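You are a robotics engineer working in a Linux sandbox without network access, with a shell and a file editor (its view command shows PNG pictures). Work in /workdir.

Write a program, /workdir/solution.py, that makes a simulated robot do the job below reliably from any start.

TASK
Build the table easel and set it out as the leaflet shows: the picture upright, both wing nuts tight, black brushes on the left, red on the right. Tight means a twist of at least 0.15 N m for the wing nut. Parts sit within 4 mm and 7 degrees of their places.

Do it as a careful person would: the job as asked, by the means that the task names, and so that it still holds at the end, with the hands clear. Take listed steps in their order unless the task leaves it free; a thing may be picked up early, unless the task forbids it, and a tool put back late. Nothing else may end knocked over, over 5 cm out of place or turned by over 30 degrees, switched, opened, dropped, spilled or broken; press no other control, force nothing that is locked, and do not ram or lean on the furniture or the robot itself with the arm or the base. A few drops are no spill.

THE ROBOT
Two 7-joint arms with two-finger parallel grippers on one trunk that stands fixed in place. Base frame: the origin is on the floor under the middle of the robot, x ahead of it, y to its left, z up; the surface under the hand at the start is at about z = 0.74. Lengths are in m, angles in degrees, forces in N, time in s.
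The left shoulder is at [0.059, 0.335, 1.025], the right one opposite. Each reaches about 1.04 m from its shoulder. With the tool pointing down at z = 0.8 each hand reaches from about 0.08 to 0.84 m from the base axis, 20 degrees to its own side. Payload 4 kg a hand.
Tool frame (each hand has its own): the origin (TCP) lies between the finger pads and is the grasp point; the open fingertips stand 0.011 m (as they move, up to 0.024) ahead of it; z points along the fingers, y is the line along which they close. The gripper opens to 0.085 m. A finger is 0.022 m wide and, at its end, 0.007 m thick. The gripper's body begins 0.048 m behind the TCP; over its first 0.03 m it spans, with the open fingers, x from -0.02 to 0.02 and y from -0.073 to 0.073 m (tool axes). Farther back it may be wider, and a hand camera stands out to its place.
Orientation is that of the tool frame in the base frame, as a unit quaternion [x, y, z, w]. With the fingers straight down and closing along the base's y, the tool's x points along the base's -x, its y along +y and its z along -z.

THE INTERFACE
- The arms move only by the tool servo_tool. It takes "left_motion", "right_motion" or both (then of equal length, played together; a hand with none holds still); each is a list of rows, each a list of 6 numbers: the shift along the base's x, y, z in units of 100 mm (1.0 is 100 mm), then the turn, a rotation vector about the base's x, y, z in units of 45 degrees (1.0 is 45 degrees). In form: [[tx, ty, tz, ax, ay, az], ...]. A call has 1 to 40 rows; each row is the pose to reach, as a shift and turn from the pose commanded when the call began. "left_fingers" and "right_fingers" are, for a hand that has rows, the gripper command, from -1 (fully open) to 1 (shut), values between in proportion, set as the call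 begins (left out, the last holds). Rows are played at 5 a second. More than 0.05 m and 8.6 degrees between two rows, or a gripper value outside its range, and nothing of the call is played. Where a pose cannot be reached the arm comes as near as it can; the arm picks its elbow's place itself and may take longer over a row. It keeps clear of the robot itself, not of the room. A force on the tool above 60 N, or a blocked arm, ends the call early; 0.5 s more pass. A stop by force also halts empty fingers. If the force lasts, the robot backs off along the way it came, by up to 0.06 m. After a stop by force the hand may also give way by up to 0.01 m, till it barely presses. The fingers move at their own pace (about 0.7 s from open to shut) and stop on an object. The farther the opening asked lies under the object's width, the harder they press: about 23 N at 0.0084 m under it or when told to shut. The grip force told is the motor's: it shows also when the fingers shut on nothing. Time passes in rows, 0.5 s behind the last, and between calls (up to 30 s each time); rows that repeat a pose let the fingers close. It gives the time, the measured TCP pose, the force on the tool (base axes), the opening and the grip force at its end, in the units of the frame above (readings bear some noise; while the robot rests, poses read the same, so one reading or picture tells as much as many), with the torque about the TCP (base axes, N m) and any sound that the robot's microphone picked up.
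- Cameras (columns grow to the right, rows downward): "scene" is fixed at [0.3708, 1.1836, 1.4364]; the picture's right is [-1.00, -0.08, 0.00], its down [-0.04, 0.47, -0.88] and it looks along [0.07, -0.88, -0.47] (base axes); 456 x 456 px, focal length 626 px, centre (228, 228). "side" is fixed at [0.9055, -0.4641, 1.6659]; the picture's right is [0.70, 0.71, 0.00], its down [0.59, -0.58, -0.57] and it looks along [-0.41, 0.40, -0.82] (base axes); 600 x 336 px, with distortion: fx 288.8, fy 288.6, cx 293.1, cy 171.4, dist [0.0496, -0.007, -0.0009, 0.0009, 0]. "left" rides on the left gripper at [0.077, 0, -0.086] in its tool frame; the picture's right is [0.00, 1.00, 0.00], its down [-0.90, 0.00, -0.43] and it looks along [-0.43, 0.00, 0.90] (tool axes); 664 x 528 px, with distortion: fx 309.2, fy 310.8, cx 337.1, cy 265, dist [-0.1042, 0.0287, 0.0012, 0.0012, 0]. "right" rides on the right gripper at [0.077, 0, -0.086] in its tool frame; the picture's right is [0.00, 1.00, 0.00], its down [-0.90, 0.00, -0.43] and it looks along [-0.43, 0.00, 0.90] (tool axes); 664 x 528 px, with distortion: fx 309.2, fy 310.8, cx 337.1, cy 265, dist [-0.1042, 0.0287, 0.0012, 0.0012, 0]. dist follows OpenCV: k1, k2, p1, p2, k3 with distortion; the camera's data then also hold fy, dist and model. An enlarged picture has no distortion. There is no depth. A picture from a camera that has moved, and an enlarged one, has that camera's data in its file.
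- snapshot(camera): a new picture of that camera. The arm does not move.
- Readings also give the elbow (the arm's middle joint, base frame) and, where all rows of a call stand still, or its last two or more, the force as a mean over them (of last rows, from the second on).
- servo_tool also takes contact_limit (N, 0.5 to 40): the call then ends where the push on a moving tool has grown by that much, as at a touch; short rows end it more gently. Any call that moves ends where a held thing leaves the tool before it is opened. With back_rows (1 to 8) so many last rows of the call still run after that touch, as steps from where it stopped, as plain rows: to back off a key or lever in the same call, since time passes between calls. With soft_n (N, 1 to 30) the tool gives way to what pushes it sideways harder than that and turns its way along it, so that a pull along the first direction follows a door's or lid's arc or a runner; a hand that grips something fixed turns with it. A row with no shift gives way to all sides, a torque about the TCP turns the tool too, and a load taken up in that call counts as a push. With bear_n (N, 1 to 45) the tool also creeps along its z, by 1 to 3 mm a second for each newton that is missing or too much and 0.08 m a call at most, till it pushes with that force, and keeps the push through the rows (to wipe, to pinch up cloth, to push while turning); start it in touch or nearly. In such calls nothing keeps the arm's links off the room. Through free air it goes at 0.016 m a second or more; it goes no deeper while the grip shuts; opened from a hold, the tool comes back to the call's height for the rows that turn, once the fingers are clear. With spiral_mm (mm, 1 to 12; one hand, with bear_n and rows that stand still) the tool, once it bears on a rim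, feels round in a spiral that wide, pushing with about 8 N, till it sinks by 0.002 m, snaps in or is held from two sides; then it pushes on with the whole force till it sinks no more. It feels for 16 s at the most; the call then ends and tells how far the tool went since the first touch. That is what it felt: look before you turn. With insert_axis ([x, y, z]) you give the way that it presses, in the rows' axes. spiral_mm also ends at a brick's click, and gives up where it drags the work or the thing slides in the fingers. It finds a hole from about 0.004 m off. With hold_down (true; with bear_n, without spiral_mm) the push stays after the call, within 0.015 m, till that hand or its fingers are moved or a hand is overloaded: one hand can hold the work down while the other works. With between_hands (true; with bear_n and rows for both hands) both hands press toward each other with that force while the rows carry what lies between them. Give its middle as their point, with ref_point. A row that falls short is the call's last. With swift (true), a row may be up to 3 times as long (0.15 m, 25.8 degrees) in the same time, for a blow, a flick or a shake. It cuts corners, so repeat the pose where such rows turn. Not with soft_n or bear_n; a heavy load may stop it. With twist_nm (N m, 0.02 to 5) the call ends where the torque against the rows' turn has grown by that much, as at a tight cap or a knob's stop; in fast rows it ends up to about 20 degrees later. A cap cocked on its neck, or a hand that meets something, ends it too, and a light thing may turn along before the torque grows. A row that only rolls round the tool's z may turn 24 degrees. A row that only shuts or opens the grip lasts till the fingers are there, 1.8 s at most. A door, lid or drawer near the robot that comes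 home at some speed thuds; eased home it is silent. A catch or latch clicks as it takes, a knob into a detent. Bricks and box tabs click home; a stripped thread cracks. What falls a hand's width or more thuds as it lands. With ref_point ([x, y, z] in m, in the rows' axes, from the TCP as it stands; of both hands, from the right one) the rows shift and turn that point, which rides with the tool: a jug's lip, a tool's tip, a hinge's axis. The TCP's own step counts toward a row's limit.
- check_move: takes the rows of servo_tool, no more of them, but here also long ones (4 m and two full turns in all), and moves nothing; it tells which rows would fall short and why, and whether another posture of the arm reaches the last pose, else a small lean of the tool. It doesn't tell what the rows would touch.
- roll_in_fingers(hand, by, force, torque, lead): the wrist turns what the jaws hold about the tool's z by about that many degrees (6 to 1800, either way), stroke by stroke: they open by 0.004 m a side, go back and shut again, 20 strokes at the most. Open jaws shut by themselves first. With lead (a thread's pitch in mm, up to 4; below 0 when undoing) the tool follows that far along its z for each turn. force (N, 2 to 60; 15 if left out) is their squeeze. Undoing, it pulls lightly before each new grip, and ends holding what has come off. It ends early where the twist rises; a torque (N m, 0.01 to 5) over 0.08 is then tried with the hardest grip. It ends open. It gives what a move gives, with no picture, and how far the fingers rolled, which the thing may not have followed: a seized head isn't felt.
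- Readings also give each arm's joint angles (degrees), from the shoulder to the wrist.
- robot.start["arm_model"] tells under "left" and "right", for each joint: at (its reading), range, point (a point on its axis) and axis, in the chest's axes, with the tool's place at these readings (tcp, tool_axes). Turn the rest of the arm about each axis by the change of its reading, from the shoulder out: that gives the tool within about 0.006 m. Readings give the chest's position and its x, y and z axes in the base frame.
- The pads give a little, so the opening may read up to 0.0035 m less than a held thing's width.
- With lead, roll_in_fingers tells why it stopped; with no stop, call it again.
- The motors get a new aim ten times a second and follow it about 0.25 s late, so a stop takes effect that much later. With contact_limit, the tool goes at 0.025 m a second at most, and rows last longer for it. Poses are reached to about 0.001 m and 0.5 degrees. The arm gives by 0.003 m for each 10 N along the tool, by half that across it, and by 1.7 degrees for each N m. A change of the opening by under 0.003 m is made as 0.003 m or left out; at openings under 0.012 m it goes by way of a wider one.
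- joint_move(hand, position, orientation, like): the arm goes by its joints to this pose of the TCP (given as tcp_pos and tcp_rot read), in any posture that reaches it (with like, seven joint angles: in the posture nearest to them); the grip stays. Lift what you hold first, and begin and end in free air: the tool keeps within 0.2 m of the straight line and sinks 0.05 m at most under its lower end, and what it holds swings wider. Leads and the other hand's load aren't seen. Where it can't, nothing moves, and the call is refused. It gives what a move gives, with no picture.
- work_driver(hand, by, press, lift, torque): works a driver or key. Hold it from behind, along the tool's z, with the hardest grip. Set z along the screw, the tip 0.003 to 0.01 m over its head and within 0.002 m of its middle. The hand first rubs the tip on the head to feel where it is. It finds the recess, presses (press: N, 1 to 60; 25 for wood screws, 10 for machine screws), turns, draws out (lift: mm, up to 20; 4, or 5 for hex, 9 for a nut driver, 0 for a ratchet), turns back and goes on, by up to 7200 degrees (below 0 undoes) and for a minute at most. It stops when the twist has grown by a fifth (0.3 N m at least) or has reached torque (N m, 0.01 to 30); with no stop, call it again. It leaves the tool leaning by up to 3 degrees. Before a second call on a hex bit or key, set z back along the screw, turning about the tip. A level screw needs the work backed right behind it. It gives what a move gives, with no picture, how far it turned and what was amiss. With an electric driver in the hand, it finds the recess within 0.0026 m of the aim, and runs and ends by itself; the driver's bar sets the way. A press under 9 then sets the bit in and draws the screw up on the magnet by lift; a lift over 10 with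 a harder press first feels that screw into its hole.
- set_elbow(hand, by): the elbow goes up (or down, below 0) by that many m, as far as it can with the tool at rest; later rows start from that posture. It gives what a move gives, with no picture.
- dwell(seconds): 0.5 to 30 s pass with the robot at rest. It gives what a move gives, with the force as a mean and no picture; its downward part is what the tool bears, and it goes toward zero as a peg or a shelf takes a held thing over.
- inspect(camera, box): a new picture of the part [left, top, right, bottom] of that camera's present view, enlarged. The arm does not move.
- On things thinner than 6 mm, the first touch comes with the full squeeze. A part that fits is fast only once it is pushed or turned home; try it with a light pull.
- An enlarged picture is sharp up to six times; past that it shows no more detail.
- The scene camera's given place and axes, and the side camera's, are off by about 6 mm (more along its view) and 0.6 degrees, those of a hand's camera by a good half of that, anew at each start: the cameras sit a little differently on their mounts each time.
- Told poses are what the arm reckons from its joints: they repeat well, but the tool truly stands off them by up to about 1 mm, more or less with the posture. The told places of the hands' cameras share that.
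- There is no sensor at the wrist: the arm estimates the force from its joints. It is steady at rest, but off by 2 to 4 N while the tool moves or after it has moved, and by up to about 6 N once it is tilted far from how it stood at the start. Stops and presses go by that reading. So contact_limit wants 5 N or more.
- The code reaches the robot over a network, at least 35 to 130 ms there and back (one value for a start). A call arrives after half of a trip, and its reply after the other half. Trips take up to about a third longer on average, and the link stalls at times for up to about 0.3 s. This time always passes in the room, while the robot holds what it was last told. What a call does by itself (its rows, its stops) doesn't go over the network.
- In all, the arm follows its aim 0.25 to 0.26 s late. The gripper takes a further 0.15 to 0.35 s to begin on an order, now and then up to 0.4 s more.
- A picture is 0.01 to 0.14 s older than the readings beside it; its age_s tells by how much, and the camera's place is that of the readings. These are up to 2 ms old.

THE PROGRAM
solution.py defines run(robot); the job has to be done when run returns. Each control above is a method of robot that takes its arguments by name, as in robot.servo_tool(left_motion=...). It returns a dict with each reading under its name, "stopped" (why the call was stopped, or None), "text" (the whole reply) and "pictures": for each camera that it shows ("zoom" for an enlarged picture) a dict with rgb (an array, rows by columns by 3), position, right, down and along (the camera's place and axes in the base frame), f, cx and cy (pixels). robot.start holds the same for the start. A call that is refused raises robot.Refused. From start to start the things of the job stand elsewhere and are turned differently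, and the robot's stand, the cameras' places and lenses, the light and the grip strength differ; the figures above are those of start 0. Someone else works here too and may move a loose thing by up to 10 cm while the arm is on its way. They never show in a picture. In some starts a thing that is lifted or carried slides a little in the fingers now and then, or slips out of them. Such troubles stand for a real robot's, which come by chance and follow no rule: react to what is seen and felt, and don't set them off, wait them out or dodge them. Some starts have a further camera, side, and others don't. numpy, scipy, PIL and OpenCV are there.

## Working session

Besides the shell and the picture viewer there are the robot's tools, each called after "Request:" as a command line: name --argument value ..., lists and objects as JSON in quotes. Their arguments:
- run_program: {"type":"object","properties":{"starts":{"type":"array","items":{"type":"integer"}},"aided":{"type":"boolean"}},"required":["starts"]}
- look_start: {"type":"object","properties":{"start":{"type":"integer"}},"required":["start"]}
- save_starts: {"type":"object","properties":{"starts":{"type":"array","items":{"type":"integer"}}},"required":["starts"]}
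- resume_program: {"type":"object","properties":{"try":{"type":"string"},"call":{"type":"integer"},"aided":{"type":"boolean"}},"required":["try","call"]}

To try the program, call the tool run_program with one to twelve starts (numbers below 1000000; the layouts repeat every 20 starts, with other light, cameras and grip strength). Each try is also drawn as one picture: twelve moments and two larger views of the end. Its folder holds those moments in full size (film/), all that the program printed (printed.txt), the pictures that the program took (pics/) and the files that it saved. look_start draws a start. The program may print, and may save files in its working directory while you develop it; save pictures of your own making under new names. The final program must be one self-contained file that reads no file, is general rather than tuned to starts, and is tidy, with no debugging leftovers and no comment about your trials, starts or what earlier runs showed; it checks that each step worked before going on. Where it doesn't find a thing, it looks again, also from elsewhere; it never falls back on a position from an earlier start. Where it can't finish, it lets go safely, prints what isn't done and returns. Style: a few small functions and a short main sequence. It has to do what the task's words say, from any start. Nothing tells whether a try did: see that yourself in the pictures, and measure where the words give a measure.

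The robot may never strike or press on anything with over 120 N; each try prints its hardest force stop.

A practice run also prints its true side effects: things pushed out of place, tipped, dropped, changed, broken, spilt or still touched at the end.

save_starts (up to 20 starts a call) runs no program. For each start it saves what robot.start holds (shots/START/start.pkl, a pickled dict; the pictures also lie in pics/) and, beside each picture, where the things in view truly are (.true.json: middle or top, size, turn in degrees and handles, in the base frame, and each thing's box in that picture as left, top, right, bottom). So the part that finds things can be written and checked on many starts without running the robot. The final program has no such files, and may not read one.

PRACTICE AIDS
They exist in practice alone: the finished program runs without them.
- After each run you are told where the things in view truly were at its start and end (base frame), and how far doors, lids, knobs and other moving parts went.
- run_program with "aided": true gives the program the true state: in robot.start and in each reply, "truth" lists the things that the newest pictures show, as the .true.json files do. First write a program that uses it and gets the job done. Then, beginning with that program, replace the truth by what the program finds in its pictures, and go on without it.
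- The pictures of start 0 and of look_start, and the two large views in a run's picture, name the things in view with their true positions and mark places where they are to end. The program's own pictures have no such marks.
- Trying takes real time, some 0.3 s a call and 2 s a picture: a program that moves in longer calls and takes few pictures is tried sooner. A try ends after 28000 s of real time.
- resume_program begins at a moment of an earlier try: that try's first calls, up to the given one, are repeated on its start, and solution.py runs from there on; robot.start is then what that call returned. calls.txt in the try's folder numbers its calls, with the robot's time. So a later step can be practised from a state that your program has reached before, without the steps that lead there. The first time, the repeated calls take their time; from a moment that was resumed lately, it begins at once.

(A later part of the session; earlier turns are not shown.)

View /tmp/a.png

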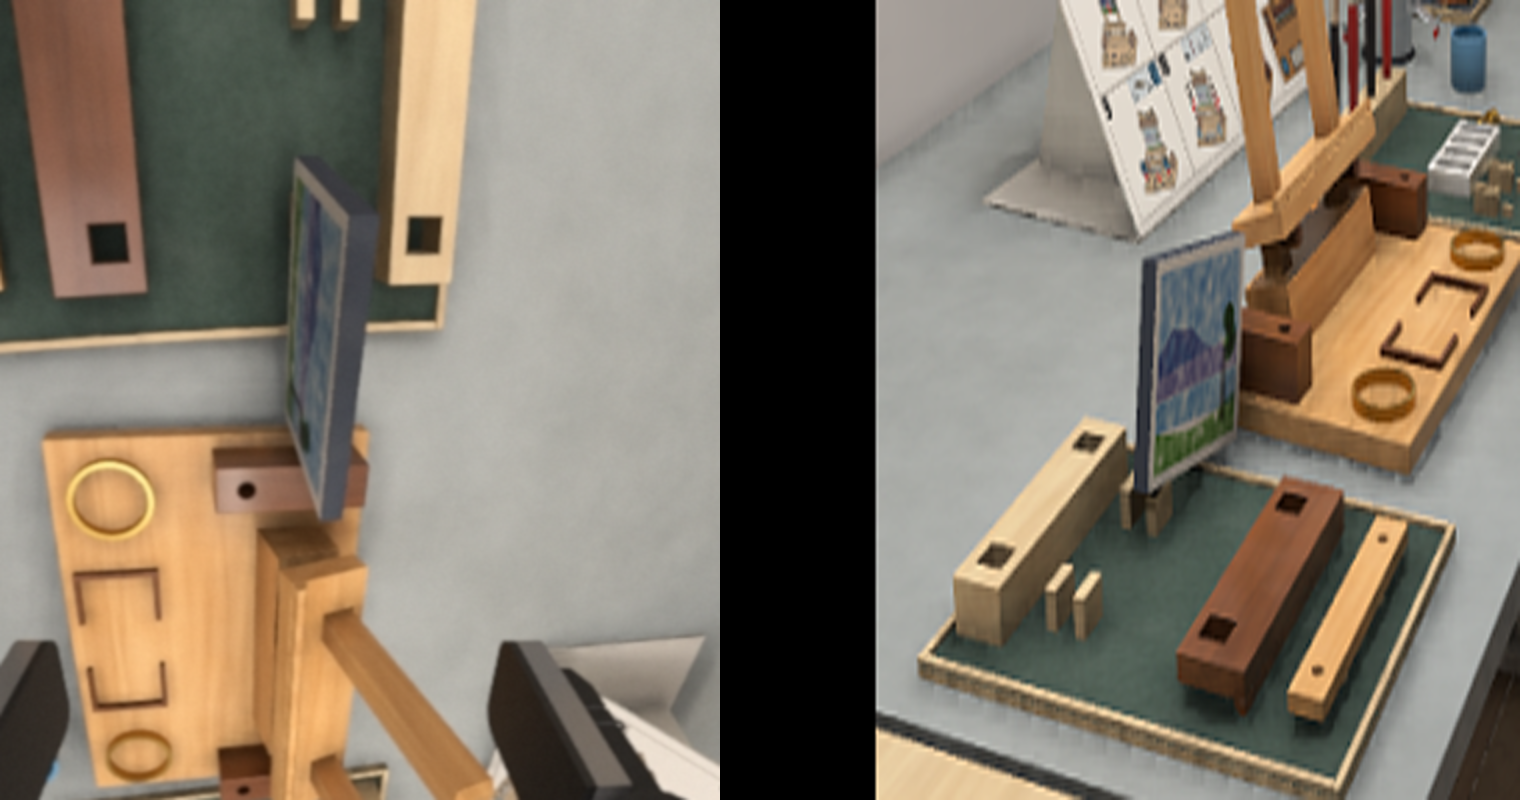

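```bash
cd /workdir; python3 - <<'E'
import cv2,numpy as np,glob
ims=[]
for n in [164,165,166,167,168,170,171,172,173,174,175]:
    f=sorted(glob.glob('runs/051_start%d/film/11_*'%n))[0]
    im=cv2.imread(f); h,w=im.shape[:2]
    im=cv2.resize(im[90:330,170:450],(420,360),interpolation=cv2.INTER_CUBIC); cv2.putText(im,str(n),(4,18),0,.6,(0,255,255),2); ims.append(im)
ims.append(0*ims[0])
cv2.imwrite('/tmp/a.png',np.vstack([np.hstack(ims[i:i+4]) for i in (0,4,8)]))
E
for n in 164 165 166 167 168 170 171 172 173 174 175; do echo $n $(grep -c roll_in runs/051_start$n/calls.txt); done | tr '\n' ';'
```

```text
164 0;165 0;166 0;167 0;168 0;170 0;171 0;172 0;173 0;174 0;175 0;
```

View /tmp/a.png

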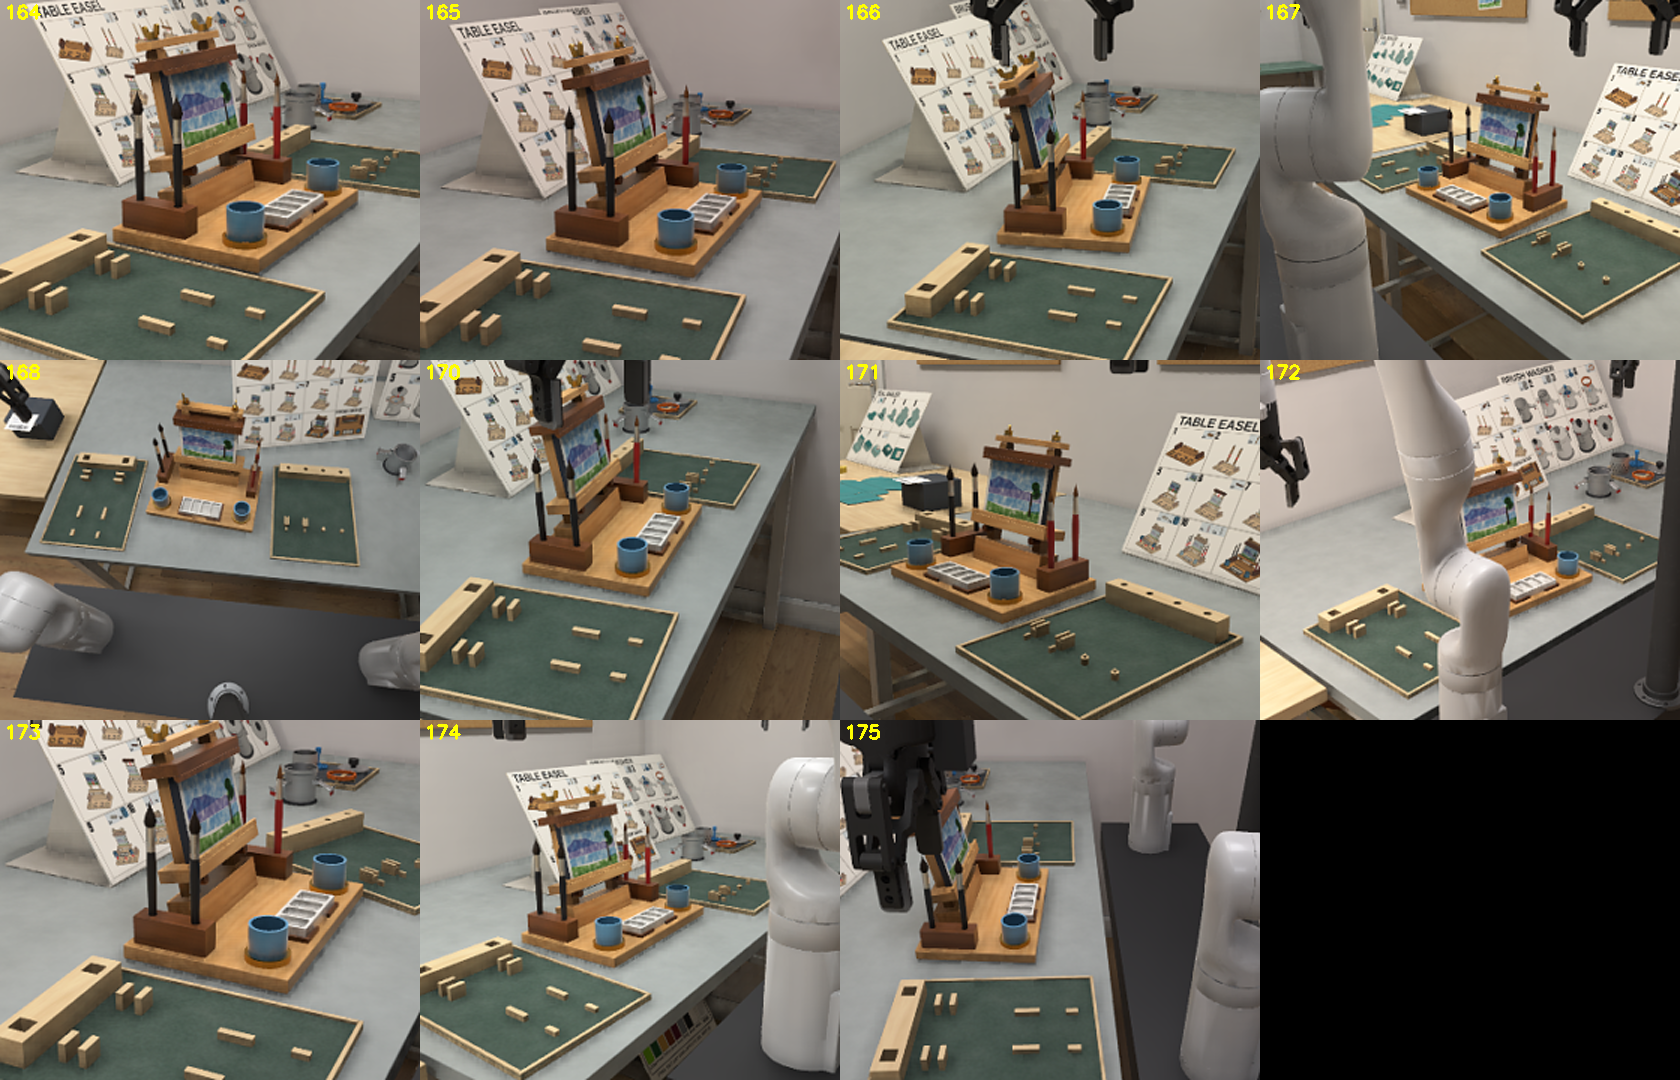

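```bash
cd /workdir; cat dev/j_nuts.py
```

```text
# ----------------------------------------------------------------------------------------------
# Screwing a wing nut on
# ----------------------------------------------------------------------------------------------
FORK = 0.017        # the opening with which the fingers straddle the nut loosely
WIDE = 0.042        # the opening with which they pass round its wings
SWEEP = 270         # how far the wrist may turn in one stroke
SLACK = 29          # how far the wings lag behind the fork
TIGHT = 0.4         # by how many N m the twist's reading, which is good to 0.1, has to grow


class Fork:
    """The fingers about the axis of a nut, leaning if need be. Angles count clockwise, from 0 to SWEEP."""

    def __init__(self, hand, nut, lean, start):
        self.hand, self.nut, self.lean = hand, nut, lean
        self.frame = nut.pose @ rz(-start)

    def pose(self, angle, rise=0.0):
        """The tool's pose at an angle, with the fingertips as low as the washer allows, or that many mm higher."""
        middle = carry(self.nut.pose, 0.011 * Z)
        frame = shift(*middle - place_of(self.frame)) @ self.frame @ rz(-angle) @ pointing(90, 0)
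        frame = shift(*middle) @ turn(self.lean) @ shift(*-middle) @ frame
        axis = self.nut.pose[:3, 2] @ frame[:3, :3]
        ahead = (10 - np.abs(axis[:2]) @ (11, 14)) / -axis[2]
        return moved(frame @ at(z=ahead - finger_tip(FORK)), rise * MM * self.nut.pose[:3, 2])

    def sweep(self):
        return [self.pose(0, 45)] + [self.pose(angle) for angle in np.linspace(0, SWEEP, 5)]

    @property
    def angle(self):
        """The angle that the tool has."""
        return wrap(turn_of(inv(self.pose(SWEEP / 2)) @ self.hand.felt)[2]) + SWEEP / 2

    @property
    def wings(self):
        """The least angle at which the fingers lie along the wings."""
        return -yaw_of(inv(self.frame) @ self.nut.pose) % 180

    def turn_to(self, angle, step, rise=0.0, **options):
        step = min(step, 300 / max(1, np.linalg.norm(self.lean)))
        angles = np.linspace(self.angle, angle, int(abs(angle - self.angle) / step) + 2)
        return self.hand.follow([self.pose(angle, rise) for angle in angles], **options)

    def straddle(self, opening):
        """Turns the open fingers back to the wings and closes them to that opening."""
        self.turn_to(self.wings, 20, 3)
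        self.hand.go(self.pose(self.wings))
        self.hand.fingers(opening)

    def drove_to(self, angle):
        """Notes that the wings have been turned to that angle. The thread's pitch is 1 mm."""
        by = max(0.0, angle - self.wings)
        self.nut.pose = self.nut.pose @ rz(-by) @ at(z=-by / 360)


def start_thread(hand, goal):
    """Turns the nut, which is on the tip of its screw, under a light push, and lets it go."""
    poses = [goal.short(goal.drop - MM) @ rz(-angle) @ hand.grip.pose for angle in range(0, goal.twist + 1, 6)]
    hand.follow(poses, twist_nm=0.6)
    hand.go(hand.felt)
    hand.load = None
    hand.fingers(WIDE)


def see_nut(hand, nut, earlier=None):
    """Corrects the pose of a nut on its screw, along it only with an earlier view. Gives the angle that it lagged by."""
    views = [hand.look(around(nut.pose, 0.03))] + [earlier] * bool(earlier)
    changes = grid((4, 1), (4, 1), (6, 3) if earlier else None, None, None, (90, 7.5))
    pose, support = relocate(views, nut.shape, nut.pose, (1.5, 1.5, 3 * bool(earlier), 0.1, 0.1, 6), changes)
    trace('  nut', inv(nut.pose) @ pose, support)
    if support < 0.45:
        raise Lost(nut) if earlier else Trouble('the nut is not where it should be')
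    lag, nut.pose = yaw_of(inv(nut.pose) @ pose), pose
    return abs(lag)


def set_fork(bench, nut, handy):
    """Brings the hand that can best turn the nut over it, leaning toward its shoulder as far as it must."""
    options = []
    for hand in bench.hands.values():
        hand.chain.avoid, hand.chain.tops = hand.other.chain.column, bench.tops()
        axis = unit(np.cross(nut.pose[:3, 2], hand.chain.points[1] - place_of(nut.pose)))
        for lean in range(0, 33, 4):
            forks = [Fork(hand, nut, lean * axis, start) for start in range(0, 360, 45)]
            cost = (lean / 13) ** 2 + 0.4 * (hand is not handy)
            if cost < min((cost for cost, _ in options), default=np.inf) - 0.5:
                options += [(cost + hand.chain.effort(fork.sweep(), hand.joints) / 2, fork) for fork in forks]
    cost, fork = min(options, key=lambda option: option[0])
    trace('fork', cost, fork.hand.side, np.linalg.norm(fork.lean))
    if not np.isfinite(cost):
        raise Trouble('the nut is out of reach')
    fork.hand.other.park()
    fork.hand.fingers(WIDE)
    fork.hand.travel(fork.sweep()[0], fork.sweep()[1:])
    see_easel(bench, fork.hand.look())
    first = fork.hand.look(around(nut.pose, 0.03))
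    fork.turn_to(120, 8, 45)
    see_nut(fork.hand, nut, first)
    fork.hand.go(fork.pose(120), step=0.006)
    return fork


def stroke(fork):
    """Spins the nut with the fingers loosely astride it. Tells whether it stopped following them."""
    hand = fork.hand
    fork.straddle(FORK)
    width, prised = hand.opening, False
    for angle in np.linspace(fork.wings, SWEEP, int((SWEEP - fork.wings) / 30) + 2)[1:]:
        fork.turn_to(angle, 16)
        prised = hand.opening > width + 1.5 * MM
        if prised:
            break
    trace('stroke', prised and 'prised', fork.angle - fork.wings, width * 1000, hand.opening * 1000)
    fork.drove_to(fork.angle - SLACK)
    hand.fingers(WIDE)
    return see_nut(hand, fork.nut) > 25 or prised


def tighten(fork):
    """Shuts the fingers on the nut and turns till the twist is high or prises them open. Tells whether it did."""
    hand = fork.hand
    fork.straddle(0)
    calm, width, twists, tight = hand.torque, hand.opening, [0.0], False
    for angle in np.arange(5, 86, 5):
        hand.follow([fork.pose(fork.wings + angle)])
        twists.append((calm - hand.torque) @ hand.felt[:3, 2])
        trace('    twist', angle, twists[-1], hand.opening * 1000, hand.force)
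        stiff = min(twists[-2:]) > TIGHT or twists[-1] > 1.6 * TIGHT
        tight = 2 * MM < width < 20 * MM and (stiff or hand.opening > width + 3 * MM)
        if tight or (angle > 50 and max(twists[-2:]) < 0.2):
            break
    trace('tighten', tight, fork.angle - fork.wings, np.array(twists[-3:]), width * 1000, hand.opening * 1000)
    fork.drove_to(fork.angle - SLACK * tight)
    hand.fingers(WIDE)
    return tight


def run_down(bench, nut, handy):
    """Spins a nut that has caught its thread down its screw, stroke by stroke, and tightens it on its washer."""
    fork = set_fork(bench, nut, handy)
    for _ in range(24):
        if stroke(fork) and tighten(fork) and (inv(seat_of(bench, nut.seat)) @ nut.pose)[2, 3] < 3.5 * MM:
            return fork.hand.back_off(0.04)
    raise Trouble('the nut did not get tight')
```

```bash
cd /workdir; cat dev/d_parts.py
```

```text
# ----------------------------------------------------------------------------------------------
# The kit, in mm. Each part's frame has x away from the robot, y to the left and z up as it is laid out.
# ----------------------------------------------------------------------------------------------
TABLE = 0.74
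SIDES = {'right': -1, 'left': 1}
SOCKETS = shift(0.0572, 0, 0.055) @ ry(11)      # the top of the leaning block, in the base's frame
FOOT = SOCKETS @ shift(z=-0.030)                # midway between the feet of the uprights
STUD = shift(z=0.226)                           # the tip of an upright's screw
CAMERA = shift(0.077, 0, -0.086) @ turn([-19.93, -19.93, 88.4])
FULL_OPENING = 0.0853
TIPS = [0, 1, 5, 6]                             # which of the gripper's boxes are the fingers' ends


def at(x=0.0, y=0.0, z=0.0):
    """A shift given in mm."""
    return shift(x * MM, y * MM, z * MM)


def base_shape():
    shape = Shape(8).block((-100, -150, 0), (100, 150, 18.4)).block((-21, -85, -40), (21, 85, 0), SOCKETS)
    for side in (-1, 1):
        shape.square(0, 60 * side, 0, 18.6, SOCKETS)
        shape.block((0, 128.2 * side - 14, 18), (90, 128.2 * side + 14, 53.6))
        shape.ring(18, 128.2 * side, 53.6, 5.4, count=12).ring(72, 128.2 * side, 53.6, 5.4, count=12)
        shape.ring(-62.2, 112.2 * side, 27.8, 22.7).ring(-62.2, 112.2 * side, 27.8, 26)
        for yaw in range(0, 360, 45):
            shape.solid((23.5, -9, 18), (24.5, 9, 27.5), at(-62.2, 112.2 * side) @ rz(yaw))
        for low, high in (((24, 20), (28, 56)), ((-28, 20), (-24, 56)), ((-28, 56), (28, 60))):
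            shape.block((*low, 18.4), (*high, 24), at(-64.2) @ rz(90 - 90 * side), foot=True)
    return shape


def tray_shape(front, holder_x, holder_size):
    shape = Shape(10).solid((front, -115, 0), (front + 300, 115, 6))
    for inset in (0, 5):
        x0, x1, y = front + inset, front + 300 - inset, 115 - inset
        shape.outline([(x0, -y, 9.6), (x1, -y, 9.6), (x1, y, 9.6), (x0, y, 9.6)])
    for x in (front, front + 295):
        shape.solid((x, -115, 0), (x + 5, 115, 10))
    for y in (-115, 110):
        shape.solid((front, y, 0), (front + 300, y + 5, 10))
    width, length, height = holder_size
    return shape.block((holder_x - width / 2, -length / 2, 6), (holder_x + width / 2, length / 2, height))


def wood_tray_shape():
    shape = tray_shape(-165, 108, (32.8, 168, 32.5))
    for x in (40, 62):
        shape.solid((x, -62, 6), (x + 8, -38, 25.5)).solid((x, 38, 6), (x + 8, 62, 25.5))
    for y in (-35, 35):
        shape.solid((-81, y - 5, 6), (-45, y + 5, 14)).solid((-136, y - 5, 6), (-120, y + 5, 13))
    return shape


def small_tray_shape():
    shape = tray_shape(-156, 117, (30, 200, 37.5))
    for y in (25, 75):
        shape.solid((-60, y - 7, 6), (-36, y + 7, 23)).solid((-76, y - 2.5, 6), (-65, y + 2.5, 14))
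        shape.solid((-66, -y - 5, 6), (-56, -y + 5, 14))
    return shape


def stud_shape(count):
    """The screw on top of an upright, about its tip."""
    shape = Shape().ring(0, 0, 0, 2.05, count=count).ring(0, 0, -1, 2.95, count=count, soft=True)
    return shape.rod((0, 0, -10), (0, 0, -1.5), 2.95, count=count // 2).solid((-1.4, -1.4, -21), (1.4, 1.4, 0))


def upright_shape():
    shape = Shape(8).block((-9, -9, 0), (9, 9, 201), foot=True).solid((-7, -7, 201), (7, 7, 205))
    shape.outline([(-7, -7, 205), (7, -7, 205), (7, 7, 205), (-7, 7, 205)])
    for side in (rz(0), rz(90), rz(180), rz(270)):
        shape.edge((9, -9, 0), (9, 9, 0), X, frame=side, count=8)
    for side in (rz(0), rz(180)):
        shape.ring(0, 0, 9, 3.1, frame=at(z=50) @ side @ ry(90), count=12)
    return shape.include(stud_shape(8), STUD)


def peg_shape():
    shape = Shape().rod((-13, 0, 0), (-1, 0, 0), 7).rod((5, 0, 0), (22, 0, 0), 3).solid((-16, -5, -5), (0, 5, 5))
    shape.ring(0, 0, -0.2, 7, frame=ry(90), soft=True).ring(0, 0, 15.45, 6.6, frame=ry(-90), soft=True)
    return shape.ring(0, 0, 25.2, 2.5, frame=ry(90), count=16, soft=True).solid((0, -2, -2), (25, 2, 2))


def slider_shape(length, thickness, lip):
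    """The ledge or the clamp bar: a slat with two square holes and a lip along its front."""
    shape = Shape(6).block((-24, -length / 2, 0), (24, length / 2, thickness), foot=True)
    shape.block((-24, -length / 2, lip[0]), (-20, length / 2, lip[1]))
    return shape.square(7, 60, thickness, 19.2).square(7, -60, thickness, 19.2)


def rail_shape():
    return Shape(6).block((-12, -80, 0), (12, 80, 10), foot=True).ring(0, 60, 10, 3.66).ring(0, -60, 10, 3.66)


def nut_shape():
    shape = Shape(2).rod((0, 0, 1), (0, 0, 8), 7.1, count=5).solid((-4.5, -4.5, 0), (4.5, 4.5, 9))
    shape.ring(0, 0, 0, 7.1, face=-Z, wall=True).ring(0, 0, 0, 3.2, face=-Z, count=12)
    shape.ring(0, 0, 9.1, 7.15, wall=True).ring(0, 0, 9.1, 3.25, count=12)
    wing = np.array([(7.7, 2), (13.2, 4.8), (16, 15), (15.1, 17), (12.8, 17.9), (10, 18), (8.2, 16.3), (5.6, 8.8)])
    for side in (rz(0), rz(180)):
        shape.solid((-1.7, 8.5, 6), (1.7, 13.5, 17), side)
        for a, b in zip(wing, wing[1:]):
            count, out = int(np.ceil(np.linalg.norm(b - a) / 1.6)), unit(np.cross((0, *(b - a)), X))
            shape.edge((1.7, *a), (1.7, *b), X, out, side, count).edge((-1.7, *a), (-1.7, *b), -X, out, side, count)
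    return shape


def pot_shape():
    shape = Shape().ring(0, 0, 42, 22, count=36, wall=True).ring(0, 0, 42, 19, count=36).rod((0, 0, 4), (0, 0, 38), 22)
    shape.ring(0, 0, 0.3, 22, face=-Z, count=24, wall=True)
    for yaw in (0, 45, 90, 135):
        shape.solid((-20, -8.4, 0), (20, 8.4, 41), rz(yaw))
    return shape


def brush_shape():
    shape = Shape().rod((0, 0, 5), (0, 0, 35), 4.0, 4.46, count=8).rod((0, 0, 35), (0, 0, 60), 4.46, 4.8, count=6)
    shape.rod((0, 0, 60), (0, 0, 85), 4.8, 5.3, count=6).rod((0, 0, 85), (0, 0, 110), 5.3, 4.9, count=6)
    shape.ring(0, 0, 110.5, 5, face=None, count=24).ring(0, 0, 138.5, 4.3, face=None, count=24)
    shape.ring(0, 0, 0.3, 2.6, face=-Z, count=16, wall=True)
    return shape.solid((-3, -3, 3), (3, 3, 168)).solid((-1.5, -1.5, 0), (1.5, 1.5, 3))


SHAPES = {
    'base': base_shape(), 'wood tray': wood_tray_shape(), 'small tray': small_tray_shape(),
    'upright': upright_shape(), 'peg': peg_shape(), 'ledge': slider_shape(190, 16, (16, 23)),
    'picture': Shape(6).block((-6, -74, 0), (6, 74, 105), foot=True), 'clamp bar': slider_shape(170, 14.2, (-7, 0)),
    'head rail': rail_shape(), 'washer': Shape().ring(0, 0, 2, 9, count=32).ring(0, 0, 2, 3.4).solid((-6, -6, 0), (6, 6, 2)),
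    'nut': nut_shape(), 'palette': Shape(5).block((-23, -55, 0), (23, 55, 16), foot=True), 'pot': pot_shape(),
    'brush': brush_shape(),
}

# Where the parts are packed, in their tray's frame.
PACKED = {
    'wood tray': [('upright', at(108, -60, 6)), ('upright', at(108, 60, 6)), ('ledge', at(0, 0, 6)),
                  ('picture', at(55, 0, 6)), ('clamp bar', at(-65, 0, 14.4)), ('head rail', at(-128, 0, 13))],
    'small tray': [('peg', at(-62, 75, 21)), ('peg', at(-62, 25, 21)), ('washer', at(-61, -25, 15)),
                   ('washer', at(-61, -75, 15)), ('palette', at(0, 0, 6))]
                  + [('brush', at(117, y, 6)) for y in (75, 25, -25, -75)],
}

# The ways in which a loose part may lie, the handiest first: its middle over the origin and its length along y.
RESTS = {
    'upright': [at(0, 113, 9) @ rx(90) @ rz(roll) for roll in (-90, 0)],
    'peg': [at(0, -4.5, 7) @ rz(90), at(z=16) @ ry(-90)],
    'ledge': [at(), at(-11, 0, 24) @ ry(90), at(11, 0, 24) @ ry(-90), at(z=19.5) @ ry(171)],
    'picture': [at(), at(-52.5, 0, 6) @ ry(90), at(52.5, 0, 6) @ ry(-90)],
    'clamp bar': [at(z=3.7) @ ry(9), at(-4, 0, 24) @ ry(90), at(4, 0, 24) @ ry(-90), at(z=14.2) @ ry(180)],
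    'head rail': [at(), at(-5, 0, 12) @ ry(90)],
    'washer': [at()],
    'nut': [at(), at(-9, 0, 7) @ ry(90), at(-7, 0, 11.4) @ ry(124), at(-9, 0, 7) @ ry(90) @ rz(-19),
            at(-9, 0, 7) @ ry(90) @ rz(19), at(z=18) @ ry(180)],
    'palette': [at(), at(-8, 0, 23) @ ry(90), at(z=16) @ ry(180)],
    'pot': [at(), at(-21, 0, 22) @ ry(90)],
    'brush': [at(0, 84, 5) @ rx(90)],
}
ON_STUD = ('washer', 'nut')
LOOSE = ('pot', 'nut')                                  # the parts that come unpacked, two of each
CHANCE = {'nut': 0.12, 'peg': 0.12, 'washer': 0.12}     # the support that any jumble of edges may add to a small part
# How far a part may lean, about its x and its y, as it is let go, and still drop into its rest.
LEANS = {'upright': (20, 20), 'peg': (30, 30), 'ledge': (10, 52), 'picture': (1, 1), 'clamp bar': (10, 52), 'head rail': (20, 50),
         'washer': (1, 1), 'nut': (28, 28), 'palette': (10, 52), 'pot': (15, 15), 'brush': (20, 20)}
FOOTPRINTS = {'base': (200, 300), 'upright': (18, 226), 'peg': (14, 40), 'ledge': (48, 190), 'picture': (105, 148),
              'clamp bar': (48, 170), 'head rail': (24, 160), 'washer': (18, 18), 'nut': (26, 26), 'palette': (46, 110),
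              'pot': (44, 44), 'brush': (10, 168)}

# The logarithms of red over green and of green over blue.
CHROMAS = {'nut': (0.16, 0.5), 'pot': (-0.42, -0.22), 'clamp bar': (0.34, 0.22), 'peg': (0.34, 0.22),
           'upright': (0.28, 0.42), 'ledge': (0.28, 0.42), 'head rail': (0.28, 0.42)}
HUES = {'clamp bar': 0.2}       # the least match in colour, where it has to tell a part from the trays' wood


def finger_tip(opening):
    """How far the fingertips stand ahead of the TCP, in mm."""
    return np.sqrt(57 ** 2 - (opening / MM / 2 - 5) ** 2) - 32.7


@functools.lru_cache(maxsize=None)
def gripper_boxes(opening):
    """The gripper, its camera and the wrist in the tool's frame."""
    half, tip, shape = opening / MM / 2, finger_tip(opening), Shape()
    lean = np.degrees(np.arcsin((half - 5) / 57))
    for side in (rz(0), rz(180)):
        shape.solid((-11, half, tip - 38), (11, half + 7.3, tip), side)
        shape.solid((-8, half + 7, tip - 38), (8, half + 13.5, tip - 5), side)
        shape.solid((-14, half + 3, tip - 58), (14, half + 31, tip - 39), side)
        shape.solid((-19.5, -6, -6), (19.5, 6, 62), side @ at(0, 12.7, -77) @ rx(-lean))
        shape.solid((-14, -7, -48), (14, 8, 0), side @ at(0, half + 26, tip - 49) @ rx(36 - 0.85 * lean))
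    shape.solid((-20, -37, -92), (20, 37, -48)).solid((-55, -20, -128), (-20, 20, -78)).solid((63, -22, -122), (100, 22, -80))
    shape.solid((-38, -38, -150), (38, 38, -90)).solid((-45, -45, -345), (45, 45, -150))
    return shape.solid((45, -47, -185), (75, 47, -150)).boxes


def pad_shape(opening):
    half, tip = opening / MM / 2, finger_tip(opening)
    shape = Shape(4)
    for side in (rz(0), rz(180)):
        shape.block((-11.3, half, tip - 37), (11.3, half + 7.1, tip - 0.2), side, foot=True)
    return shape
```

```bash
cd /workdir; cat dev/g_grips.py
```

```text
# ----------------------------------------------------------------------------------------------
# Choosing grips
# ----------------------------------------------------------------------------------------------
READY = 0.06        # how far the fingers stand back from a part before they take it


class Grip:
    """The tool's pose in a part's frame. The pads lie about the frame's origin and reach under mm below it."""

    def __init__(self, frame, tilt, width, under, cost=0.0, play=14, grounded=False, blind=False):
        sine, cosine = np.sin(np.radians(max(abs(tilt), 0.01))), np.cos(np.radians(tilt))
        behind = under * sine / cosine
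        ahead = min(under * cosine / sine, 22 / cosine - behind)
        way = 1 if tilt >= 0 else -1
        corner = frame @ at(way * (behind - ahead) / 2, 0, -under)
        self.pose = corner @ pointing(0, tilt) @ at(-11 * way, 0, -finger_tip(width * MM))
        self.width, self.open, self.cost = width * MM, (width + play) * MM, cost
        self.grounded = grounded        # whether the fingertips go down to the floor
        self.blind = blind              # whether the part will turn as the fingers shut


class Goal:
    """Where a part is to be put. It hovers before the mouth, goes in along the way by depth, and is let go drop short."""

    def __init__(self, pose, way=-Z, depth=0.0, drop=0.0, hover=0.02, cost=0.0, turned=None, twist=0):
        self.pose, self.way, self.depth, self.drop, self.hover = pose, way, depth, drop, hover
        self.cost, self.turned, self.twist = cost, turned, twist

    def short(self, distance):
        return moved(self.pose, -distance * self.way)


class Handling:
    """How a kind of part is handled, in mm and in its own frame.

    grips serve while it stands upright, pinches (point, axis and width) however it lies. It is lifted by lift
    and taken home by step. turns are the poses, from its seat, in which it may be put in, and it is aimed that far
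    to the front where the seat has its play there. The hand steps aside by peek for a second view of the seat."""

    def __init__(self, grips, pinches, lift, step, turns=(np.eye(4),), drop=0, hover=12, front=0.0, peek=45, twist=0):
        self.grips, self.pinches, self.turns, self.front, self.twist = grips, pinches, turns, front, twist
        self.lift, self.drop, self.hover, self.peek = lift * MM, drop * MM, hover * MM, peek * MM
        self.way, self.depth = unit(step), np.linalg.norm(step) * MM

    def goal(self, seat, turned):
        pose = seat @ at(-self.front) @ turned
        return Goal(pose, pose[:3, :3] @ self.way, self.depth, self.drop, self.hover, turned=turned, twist=self.twist)


def slat_grips(width, height, unders, end, middle=True, play=10):
    """Across a slat, at its middle or, leaning outward, at either end."""
    grips = [Grip(at(z=height) @ rz(yaw), tilt, width, under, abs(tilt) / 60 - under / 30, play)
             for yaw in (-90, 90) for tilt in (0, -20, 20, -35, 35) for under in unders if middle]
    return grips + [Grip(at(0, side * end, height) @ rz(-90 * side * np.sign(tilt)), tilt, width, under,
                         0.5 + abs(tilt) / 100 - under / 30 + (tilt < 0), play)
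                    for side in (-1, 1) for tilt in (38, 48, 58, -55, -62) for under in unders]


def slat_pinches(width, thickness):
    return [((0, y, thickness / 2), axis, size) for y in (0, -35, 35) for axis, size in ((X, width), (Z, thickness))]


ROUND = range(-180, 180, 30)
SPINS = [rz(angle) for angle in ROUND]
HANDLING = {
    'base': Handling([Grip(SOCKETS @ at(z=-10) @ rz(yaw), tilt, 42, 8, abs(tilt) / 60, 12)
                      for yaw in (-90, 90) for tilt in (0, -20, 20)], [], 0, (0, 0, -1)),
    'upright': Handling([Grip(at(z=height) @ rz(yaw), tilt, 18, 14, abs(tilt - 50) / 40 + height / 200 + abs(yaw) / 200, 20)
                         for height in (125, 145, 170) for tilt in (25, 34, 42, 50, 58) for yaw in (0, -90, 90)],
                        [((0, 0, z), axis, 18) for z in (100, 125, 150, 175) for axis in (X, Y)], 60, (0, 0, -30),
                        [rz(0), rz(180)]),
    'peg': Handling([Grip(at(-18) @ rx(roll), tilt, 14, 8, abs(tilt - 40) / 60 + abs(roll) / 40, 10)
                     for tilt in (15, 24, 33, 42) for roll in (0, -20, 20)],
                    [((x, 0, 0), Y, 14) for x in (-16, -8)], 25, (26, 0, 0), [rx(angle) for angle in range(-60, 61, 15)],
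                    peek=24),
    'ledge': Handling(slat_grips(48, 9, (7.5,), 82, middle=False, play=6), slat_pinches(48, 16), 40, (0, 0, -148),
                      hover=34, front=0.7),
    'picture': Handling([Grip(at(z=95) @ rz(yaw) @ at(ahead), tilt, 12, 10, abs(tilt) / 60 + abs(ahead) / 60, 12)
                         for yaw in (-90, 90) for tilt, ahead in ((0, 10), (0, 22), (0, -22), (-15, 0), (-15, 22),
                                                                  (15, 0), (15, -22), (-28, 0), (28, 0))],
                        [((0, y, z), X, 12) for y, z in ((0, 93), (0, 12), (-62, 60), (62, 60))],
                        45, (0, 0, -12), [at(-6) @ ry(-lean) @ at(6) for lean in (1, 5, 9)], front=1.3),
    'clamp bar': Handling(slat_grips(48, 7, (5.5, 11), 70), slat_pinches(48, 14), 35, (0, 0, -27), hover=41, front=1),
    'head rail': Handling(slat_grips(24, 5, (3.5, 9), 62), slat_pinches(24, 10), 30, (0, 0, -21), front=0.5),
    'washer': Handling([Grip(at(z=1) @ rz(yaw), tilt, 18, 3.5, abs(tilt + 25) / 40, 10)
                        for yaw in ROUND for tilt in (0, -20, 20, -35)],
                       [((0, 0, 1), spin[:3, 0], 18) for spin in SPINS[:6]], 25, (0, 0, -11), SPINS, drop=5, peek=24),
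    'nut': Handling([Grip(at(z=7) @ rz(yaw), tilt, 14, 4.5, abs(tilt + 15) / 30, 10)
                     for yaw in (-90, 90) for tilt in (0, -10, -20, -28, -38, -48)],
                    [((0, 0, 15), Y, 32), ((0, 0, 9), Z, 18)], 25, (0, 0, -9), [rz(angle) for angle in range(0, 360, 20)],
                    drop=5, peek=24, twist=90),
    'palette': Handling([Grip(at(z=9) @ rz(yaw), tilt, 46, 6, abs(tilt) / 60, 10)
                         for yaw in (-90, 90) for tilt in (0, -15, 15, -30, 30)],
                        slat_pinches(46, 16), 30, (0, 0, -6), [rz(0), rz(180)]),
    'pot': Handling([Grip(at(z=30) @ rz(yaw), tilt, 44, 14, abs(tilt) / 80)
                     for yaw in ROUND for tilt in (0, -13, 13, -28, 28, -45, 45)],
                    [((0, 0, 26), axis, 44) for axis in (X, Y)], 50, (0, 0, -10), SPINS),
    'brush': Handling([Grip(at(z=95) @ rz(yaw), tilt, 10.4, 12, abs(tilt - 50) / 40)
                       for yaw in ROUND for tilt in (34, 42, 50, 58)],
                      [((0, 0, z), X, 10.4) for z in (55, 75, 95, 120)], 65, (0, 0, -35), SPINS),
}


def pinches_of(part):
    """Where the part may be pinched as it lies: middle, axis, width in mm and cost. A nut may be grabbed any way."""
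    pinches = [(carry(part.pose, np.array(point) * MM), part.pose[:3, :3] @ axis, width, 0)
               for point, axis, width in HANDLING[part.kind].pinches]
    pinches = [pinch for pinch in pinches if abs(pinch[1][2]) < 0.5 or part.kind == 'picture']
    if part.kind != 'nut':
        return pinches
    pinches = [(middle - abs(axis[2]) * width * MM / 2 * Z, unit(axis * (1, 1, 0)), width, 0)
               for middle, axis, width, _ in pinches]
    points = carry(part.pose, part.shape.edges[:, 0])
    for frame in map(rz, range(0, 180, 20)):
        spans = carry(inv(frame), points)
        middle = (spans.min(axis=0) + spans.max(axis=0)) / 2
        pinches += [(carry(frame, middle + aside * MM * X), frame[:3, 1], np.ptp(spans[:, 1]) / MM, 4 + abs(aside) / 7)
                    for aside in (0, -7, 7)]
    return pinches


def pinch_grips(bench, part):
    """Grips from above for the part's pinches, as deep as the floor allows. A washer is best taken with the pads' corners."""
    grips = []
    for middle, axis, width, cost in pinches_of(part):
        frame = shift(*middle)
        frame[:3, 1:3] = np.c_[axis, unit(Z - axis[2] * axis)]
        frame[:3, 0] = np.cross(frame[:3, 1], frame[:3, 2])
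        height = (middle[2] - bench.floor(middle[None], part)[0]) / MM - 0.5 - abs(axis[2]) * (width / 2 + 12.5)
        tilts = (0, 20) if cost else (0, 15, 30) if part.kind == 'nut' else (0, 15, 30, 45, 58)
        flaws = {tilt: ((abs(tilt) - 45) / 30 if part.kind == 'washer' else tilt / max(tilts)) ** 2
                 for tilt in {*tilts, *np.negative(tilts)}}
        grips += [Grip(inv(part.pose) @ frame @ rz(yaw), tilt, width, under, cost + 2.5 + flaw - under / 15,
                       6 if cost else 10, grounded=under == height, blind=cost > 0)
                  for yaw in (0, 180) for tilt, flaw in flaws.items()
                  for under in min(12, height) - np.array([0, 2, 4.5]) if under == height or under > 2.5]
    return grips


def crowding(poses, opening, obstacles):
    """A cost for how near to things the gripper comes on its way through the poses."""
    gripper, poses = gripper_boxes(round(opening, 3)), np.array(path_through(poses, 0.025))[:, None]
    tips = clearance((poses @ gripper[TIPS]).reshape(-1, 4, 4), obstacles, 0.004)
    body = clearance((poses @ np.delete(gripper, TIPS, axis=0)).reshape(-1, 4, 4), obstacles, 0.015) if tips > 0.3 * MM else 0
    return np.inf if body < 2 * MM else (0.004 - tips) * 100 + (0.015 - body) * 80


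def taking(part, grip):
    """The tool's poses before a part, on it, and with the part lifted."""
    taken = part.pose @ grip.pose
    return [taken @ shift(z=-READY), taken, moved(taken, HANDLING[part.kind].lift * Z)]


def placing(goal, grip):
    """The tool's poses with a part before its goal, in it, and after it has been let go."""
    placed = [goal.short(goal.drop) @ rz(-angle) @ grip.pose for angle in range(0, goal.twist + 1, 30)]
    return [goal.short(goal.depth + goal.hover) @ grip.pose, *placed, placed[-1] @ shift(z=-0.04)]


def ways_to_take(bench, part, *but):
    """The grips that there is room for, each with its cost."""
    things, found = bench.things(part, *but), []
    for grip in HANDLING[part.kind].grips * bool(part.pose[2, 2] > 0.9) + pinch_grips(bench, part):
        poses = taking(part, grip)
        if clearance(grip.pose @ gripper_boxes(round(grip.width, 3))[10:], part.shape.boxes) > 2 * MM:
            cost = grip.cost + crowding(poses[1:], grip.width, things)
            cost += np.isfinite(cost) and crowding(poses[:2], grip.open, things)
            found.append((cost + 2.5 * sum(apart(grip.pose, other)[1] < 17 for other in part.failed), grip))
    return [(cost, grip) for cost, grip in found if np.isfinite(cost)]


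def seat_goals(part, seat):
    """A function that gives the part's goals in its seat for a grip."""
    how = HANDLING[part.kind]
    goals = [how.goal(seat, turned) for turned in how.turns]
    for goal in goals:
        goal.cost = apart(goal.pose, part.pose)[1] / 150

    def goals_for(grip):
        by_barrel = abs(grip.pose[0, 1]) > 0.95 and grip.pose[2, 2] < -0.6 and grip.width < 16 * MM
        return goals if not grip.blind and (by_barrel or part.kind != 'nut') else []
    return goals_for


def ways_to_hold(hand, busy, tries):
    """How the hand can take an upright by its screw, clear of the other's poses: cost, upright and grip, the best first."""
    others, options = np.concatenate([pose @ gripper_boxes(0.025) for pose in busy]), []
    for upright in hand.bench.all('upright'):
        things = hand.bench.things(upright)
        for yaw, tilt in itertools.product(ROUND, (-55, -40, -25, -8, 8, 25, 40, 55)):
            grip = at(z=205) @ rz(yaw) @ pointing(0, tilt) @ at(-8 * np.sign(tilt), 0, -finger_tip(0.006))
            poses = [upright.pose @ at(z=55) @ grip, upright.pose @ grip]
            gap = hand.chain.may_reach(poses) and min(clearance(pose @ gripper_boxes(0.024), others, 0.05) for pose in poses)
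            if gap > 0.02:
                options.append((crowding(poses, 0.024, things) + (0.05 - gap) * 40 + abs(tilt) / 30, upright, grip, poses))
    options = [(cost + hand.chain.effort(poses, hand.joints), upright, grip)
               for cost, upright, grip, poses in sorted(options, key=lambda option: option[0])[:tries]]
    return sorted([option for option in options if np.isfinite(option[0])], key=lambda option: option[0])


def plan_seat(bench, part, seat, holder=None):
    """Like plan, for putting the part in the seat. A peg has to leave the other hand room to hold the easel."""
    def holding(hand, grip, goal):
        ways = ways_to_hold(hand.other, placing(goal, grip), 12)
        return ways[0][0] / 2 + 1 / len(ways) if ways else np.inf
    return plan(bench, part, seat_goals(part, seat), holder, holding if part.kind == 'peg' else None)


def free_spots(bench, part):
    """Level places on the base, the trays or the table between them, with room for the part at some turn, and their costs."""
    lying = np.concatenate([corners_of(other.boxes[:1]) for other in bench.parts if other.kind in (*PACKED, 'base')])
    low, high = lying.min(axis=0) + 0.04, lying.max(axis=0) + (0.1, -0.04, 0)
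    width, length = np.array(FOOTPRINTS[part.kind]) * MM / 2 + 0.008
    width += 0.012 * (length > 0.04)
    patch = np.array([(x, y, 0) for x in np.linspace(-width, width, 5)
                      for y in np.linspace(-length, length, 5 + int(length / 0.004))])
    frames = [shift(x, y, TABLE) @ rz(yaw) for x in np.arange(low[0], high[0], 0.015) for y in np.arange(low[1], high[1], 0.015)
              for yaw in ((0,) if length < 0.04 else (0, 90))]
    floors = bench.floor(np.concatenate([carry(frame, patch) for frame in frames]), part).reshape(len(frames), -1)
    spots = [moved(frame, (floor[0] - TABLE) * Z) for frame, floor in zip(frames, floors)
             if np.ptp(floor) < 2 * MM and floor[0] < TABLE + 0.02]
    room, things = shift(z=0.054) @ np.diag([width, length, 0.05, 1]), bench.things(part)
    places = np.array([place_of(spot) for spot in spots]).reshape(-1, 3)
    costs = 3 * np.linalg.norm(places - (0.46, (part.middle[1] + bench.base.pose[1, 3]) / 2, TABLE), axis=1)
    costs += 15 * np.maximum(0, 0.11 - distance_to(things, places + 0.13 * Z))
    costs += 60 * np.maximum(0, width + 0.028 * (length < 0.04) - bench.distances(places + 0.008 * Z))
    found = []
    for index in np.argsort(costs):
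        if len(found) < 14 and all(apart(spots[index], other)[0] > 0.075 for other, _ in found):
            found += [(spots[index], costs[index] - costs.min())] * bool(clearance((spots[index] @ room)[None], things) > 0)
    return found


def rest_goals(bench, part):
    """A function that gives the goals for setting the part down with a grip, best in a way better than it lies now."""
    spots, rests = free_spots(bench, part), RESTS[part.kind]
    likeness = [rest[2, :3] @ part.pose[2, :3] for rest in rests]
    same, now = np.argmax(np.minimum(likeness, 0.7)), np.argmax(likeness)
    yaws = range(0, 360, 30 if FOOTPRINTS[part.kind][1] < 64 else 180)

    def goals(grip, ranks=None):
        found = []
        for rank, rest in enumerate(rests[:ranks]):
            down = (rest @ grip.pose)[:3, 2]
            tilt = np.degrees(np.arccos(np.clip(-down[2], -1, 1)))
            axis, leans = unit(np.cross(down, -Z) + 1e-9), LEANS[part.kind] if rank == 0 else min(LEANS[part.kind])
            lean = np.clip(tilt - 40, 0, 1 / np.linalg.norm(axis[:2] / leans))
            pose = turn(axis * lean) @ rest
            lowest = [corners_of(boxes)[:, 2].min() for boxes in (
                pose @ part.shape.boxes, pose @ grip.pose @ gripper_boxes(round(grip.open, 3))[TIPS])]
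            rise = max(lean / 25 * MM - lowest[0], 0.002 - lowest[1]) if lean else max(0, 0.0005 - lowest[1])
            if tilt - lean < 68 and rise + lowest[0] < 0.013 and (rank == now or not grip.blind):
                cost = rank + 4 * (rank >= same) + (tilt - lean) / 60 + (rise + lowest[0]) * 100
                found += [Goal(spot @ rz(yaw) @ shift(z=rise) @ pose, cost=cost + more, turned=spot @ rz(yaw) @ rest)
                          for spot, more in spots for yaw in yaws]
        return found
    return goals


def plan_rest(bench, part, seat, holder):
    """Like plan, for setting the part down so that it can go to the seat, if any, at once or after one more move."""
    goals_for, known = rest_goals(bench, part), {}

    def outlook(hand, grip, goal):
        if goal.turned.tobytes() not in known and len(known) < 20:
            now, part.pose = part.pose, goal.turned
            cost = plan_seat(bench, part, seat)[0]
            if not np.isfinite(cost) and goal.turned[2, :3] @ RESTS[part.kind][0][2, :3] < 0.9:
                cost = 3 + plan(bench, part, lambda grip: goals_for(grip, 1))[0]
            known[goal.turned.tobytes()], part.pose = np.clip(cost / 2 - 3, 0, 7), now
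        return known.get(goal.turned.tobytes(), 7)
    return plan(bench, part, goals_for, holder, None if seat is None else outlook)


def plan_release(bench, hand):
    """Like plan, for setting the load down just as it is held."""
    part = hand.load
    foot = shift(*part.middle[:2], corners_of(np.concatenate([part.boxes, hand.boxes()]))[:, 2].min() - 2 * MM)
    goals = [Goal(spot @ rz(yaw) @ inv(foot) @ part.pose) for spot, _ in free_spots(bench, part) for yaw in range(0, 360, 90)]
    return plan(bench, part, lambda grip: goals, hand)


def pushing(part, frame, changes):
    """Ways to push a part along the frame's x through the changes: cost, opening and the tool's poses from before it on."""
    spread = round(np.clip(np.ptp(carry(inv(frame), corners_of(part.boxes))[:, 1]) / 2 - 0.01, 0, 0.07), 3)
    bent = apart(changes[0], changes[-1])[1] > 1
    openings = {spread, 0} if (spread > 0.04 or not bent) and part.kind != 'washer' else ()
    for opening, yaw, tilt in itertools.product(openings, (0, 180), (0, 25, -25, 45, -45)):
        gripper, touch = gripper_boxes(opening), frame @ pointing(yaw, tilt)
        touch = moved(touch, (frame[2, 3] + 2 * MM - corners_of(touch @ gripper[TIPS])[:, 2].min()) * Z)
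        while clearance(touch @ gripper, part.boxes) <= 0:
            touch = moved(touch, -2 * MM * frame[:3, 0])
        start = moved(touch, -7 * MM * frame[:3, 0])
        yield (spread - opening) * 40, opening, [start @ shift(z=-READY), start, *(change @ touch for change in changes)]


def dragging(part, changes):
    """Like pushing, with the lowest edge of the shut fingertips bearing down on the part. The opening is given as None."""
    leans = [(40, 0), (-40, 0), *itertools.product((0, 20, -20), (0, 15, -15))]
    for yaw, (tilt, roll) in itertools.product(range(0, 360, 45), leans) if apart(changes[0], changes[-1])[1] < 1 else ():
        edge = at(11 * np.sign(tilt), 7 * np.sign(roll), finger_tip(0))
        touch = shift(*part.middle) @ pointing(yaw, tilt) @ rx(roll) @ inv(edge)
        while clearance(touch @ gripper_boxes(0), part.boxes) <= 0:
            touch = moved(touch, MM * Z)
        start = moved(touch, 4 * MM * Z)
        yield 1 + (abs(tilt) + abs(roll)) / 40, None, [start @ shift(z=-READY), start, *(change @ touch for change in changes)]


def awkwardness(bench, part, pose):
    """A cost for how hard the part would be to take at that pose."""
    there = Part(part.kind, pose)
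    ways = [(cost, hand, taking(there, grip)) for cost, grip in ways_to_take(bench, there, part) for hand in bench.hands.values()]
    ways = sorted([way for way in ways if way[1].chain.may_reach(way[2])], key=lambda way: way[0])[:10]
    costs = sorted([cost + hand.chain.effort(poses, hand.joints) for cost, hand, poses in ways] + [10] * 4)
    return np.mean(costs[:4]) + 10 * apart(pose, bench.base.pose)[0]


def plan_push(bench, part, anyhow):
    """How to slide a part to where it is easier to take: cost, hand, opening, the tool's poses and the part's new pose."""
    things, now, best = bench.things(part), awkwardness(bench, part, part.pose) + 3 * anyhow, (np.inf, None, None, None, None)
    floor, lengthwise = bench.floor(part.middle[None], part)[0], part.pose[:3, :3] @ RESTS[part.kind][0][1, :3]
    foot = shift(*part.middle[:2], floor) @ rz(np.degrees(np.arctan2(lengthwise[1], lengthwise[0])))
    for yaw in range(0, 360, 90 if FOOTPRINTS[part.kind][1] > 100 else 45):
        frame = foot @ rz(yaw)
        for steps, bend in itertools.product((3, 5, 8, 12, 16), (0, -3, 3) if FOOTPRINTS[part.kind][1] > 100 else (0,)):
            changes = [frame @ np.linalg.matrix_power(at(10) @ rz(bend), step) @ inv(frame) for step in range(steps + 1)]
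            after = changes[-1] @ part.pose
            free = all(clearance(shift(z=3 * MM) @ change @ part.boxes, things) > 0 for change in changes[1:])
            free = free and bench.floor(carry(changes[-1], [part.middle]), part)[0] > floor - 0.008
            then = awkwardness(bench, part, after) + steps / 20 if free else np.inf
            ways = [*pushing(part, frame, changes), *dragging(part, changes)] if then < min(now, best[0]) else []
            for cost, opening, poses in sorted(ways, key=lambda way: way[0]):
                cost += then + (crowding(poses, opening or 0, things) if then + cost < best[0] else np.inf)
                for hand in bench.hands.values() if cost < best[0] else ():
                    way = cost + hand.chain.effort(poses, hand.joints), hand, opening, poses, after
                    best = min(best, way, key=lambda option: option[0])
    trace('plan', 'push', best[0], *((best[1].side, best[2], best[3][1], best[4]) if best[1] else ()))
    return best


def plan(bench, part, goals_for, holder=None, outlook=None):
    """The best hand, grip and goal for moving the part, after their cost. The holder, if any, keeps its grip."""
    things, options = bench.things(part), []
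    for hand in bench.hands.values():
        hand.chain.avoid, hand.chain.tops = hand.other.chain.column, bench.tops(part)
    for cost, grip in [(0, holder.grip)] if holder else ways_to_take(bench, part):
        for hand in [holder] if holder else bench.hands.values():
            across = max(0, (bench.base.pose[1, 3] - part.pose[1, 3]) * SIDES[hand.side]) * 6
            if holder or hand.chain.may_reach(taking(part, grip)):
                options += [(cost + goal.cost + across, hand, grip, goal) for goal in goals_for(grip)]
    to_take = functools.cache(lambda hand, grip: hand.chain.effort(taking(part, grip), hand.joints))
    best, tries = (np.inf, None, None, None), 0
    for cost, hand, grip, goal in sorted(options, key=lambda option: option[0]):
        if cost >= best[0] - 0.2 or tries > (25 if best[0] - cost < 2 else 100):
            break
        last = placing(goal, grip)
        if hand.chain.may_reach(last) and (holder or cost + to_take(hand, grip) < best[0]):
            cost += crowding(last, grip.width + 8 * MM, things)
            if cost < best[0] - 0.2:
                effort = hand.chain.effort(([] if holder else taking(part, grip)) + last, hand.joints)
                if not holder and effort > to_take(hand, grip) + 3:
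                    effort = min(effort, to_take(hand, grip) + hand.chain.effort(last, hand.joints) + 1.5)
                cost += effort
                cost += outlook(hand, grip, goal) if outlook and cost < best[0] else 0
                best, tries = min(best, (cost, hand, grip, goal), key=lambda option: option[0]), tries + 1
    trace('plan' if 'outlook' not in (sys._getframe(1).f_code.co_name, sys._getframe(2).f_code.co_name) else '    later', part.kind, best[0], tries, *((best[1].side, best[2].pose, best[3].turned) if best[1] else ()))
    return best
```

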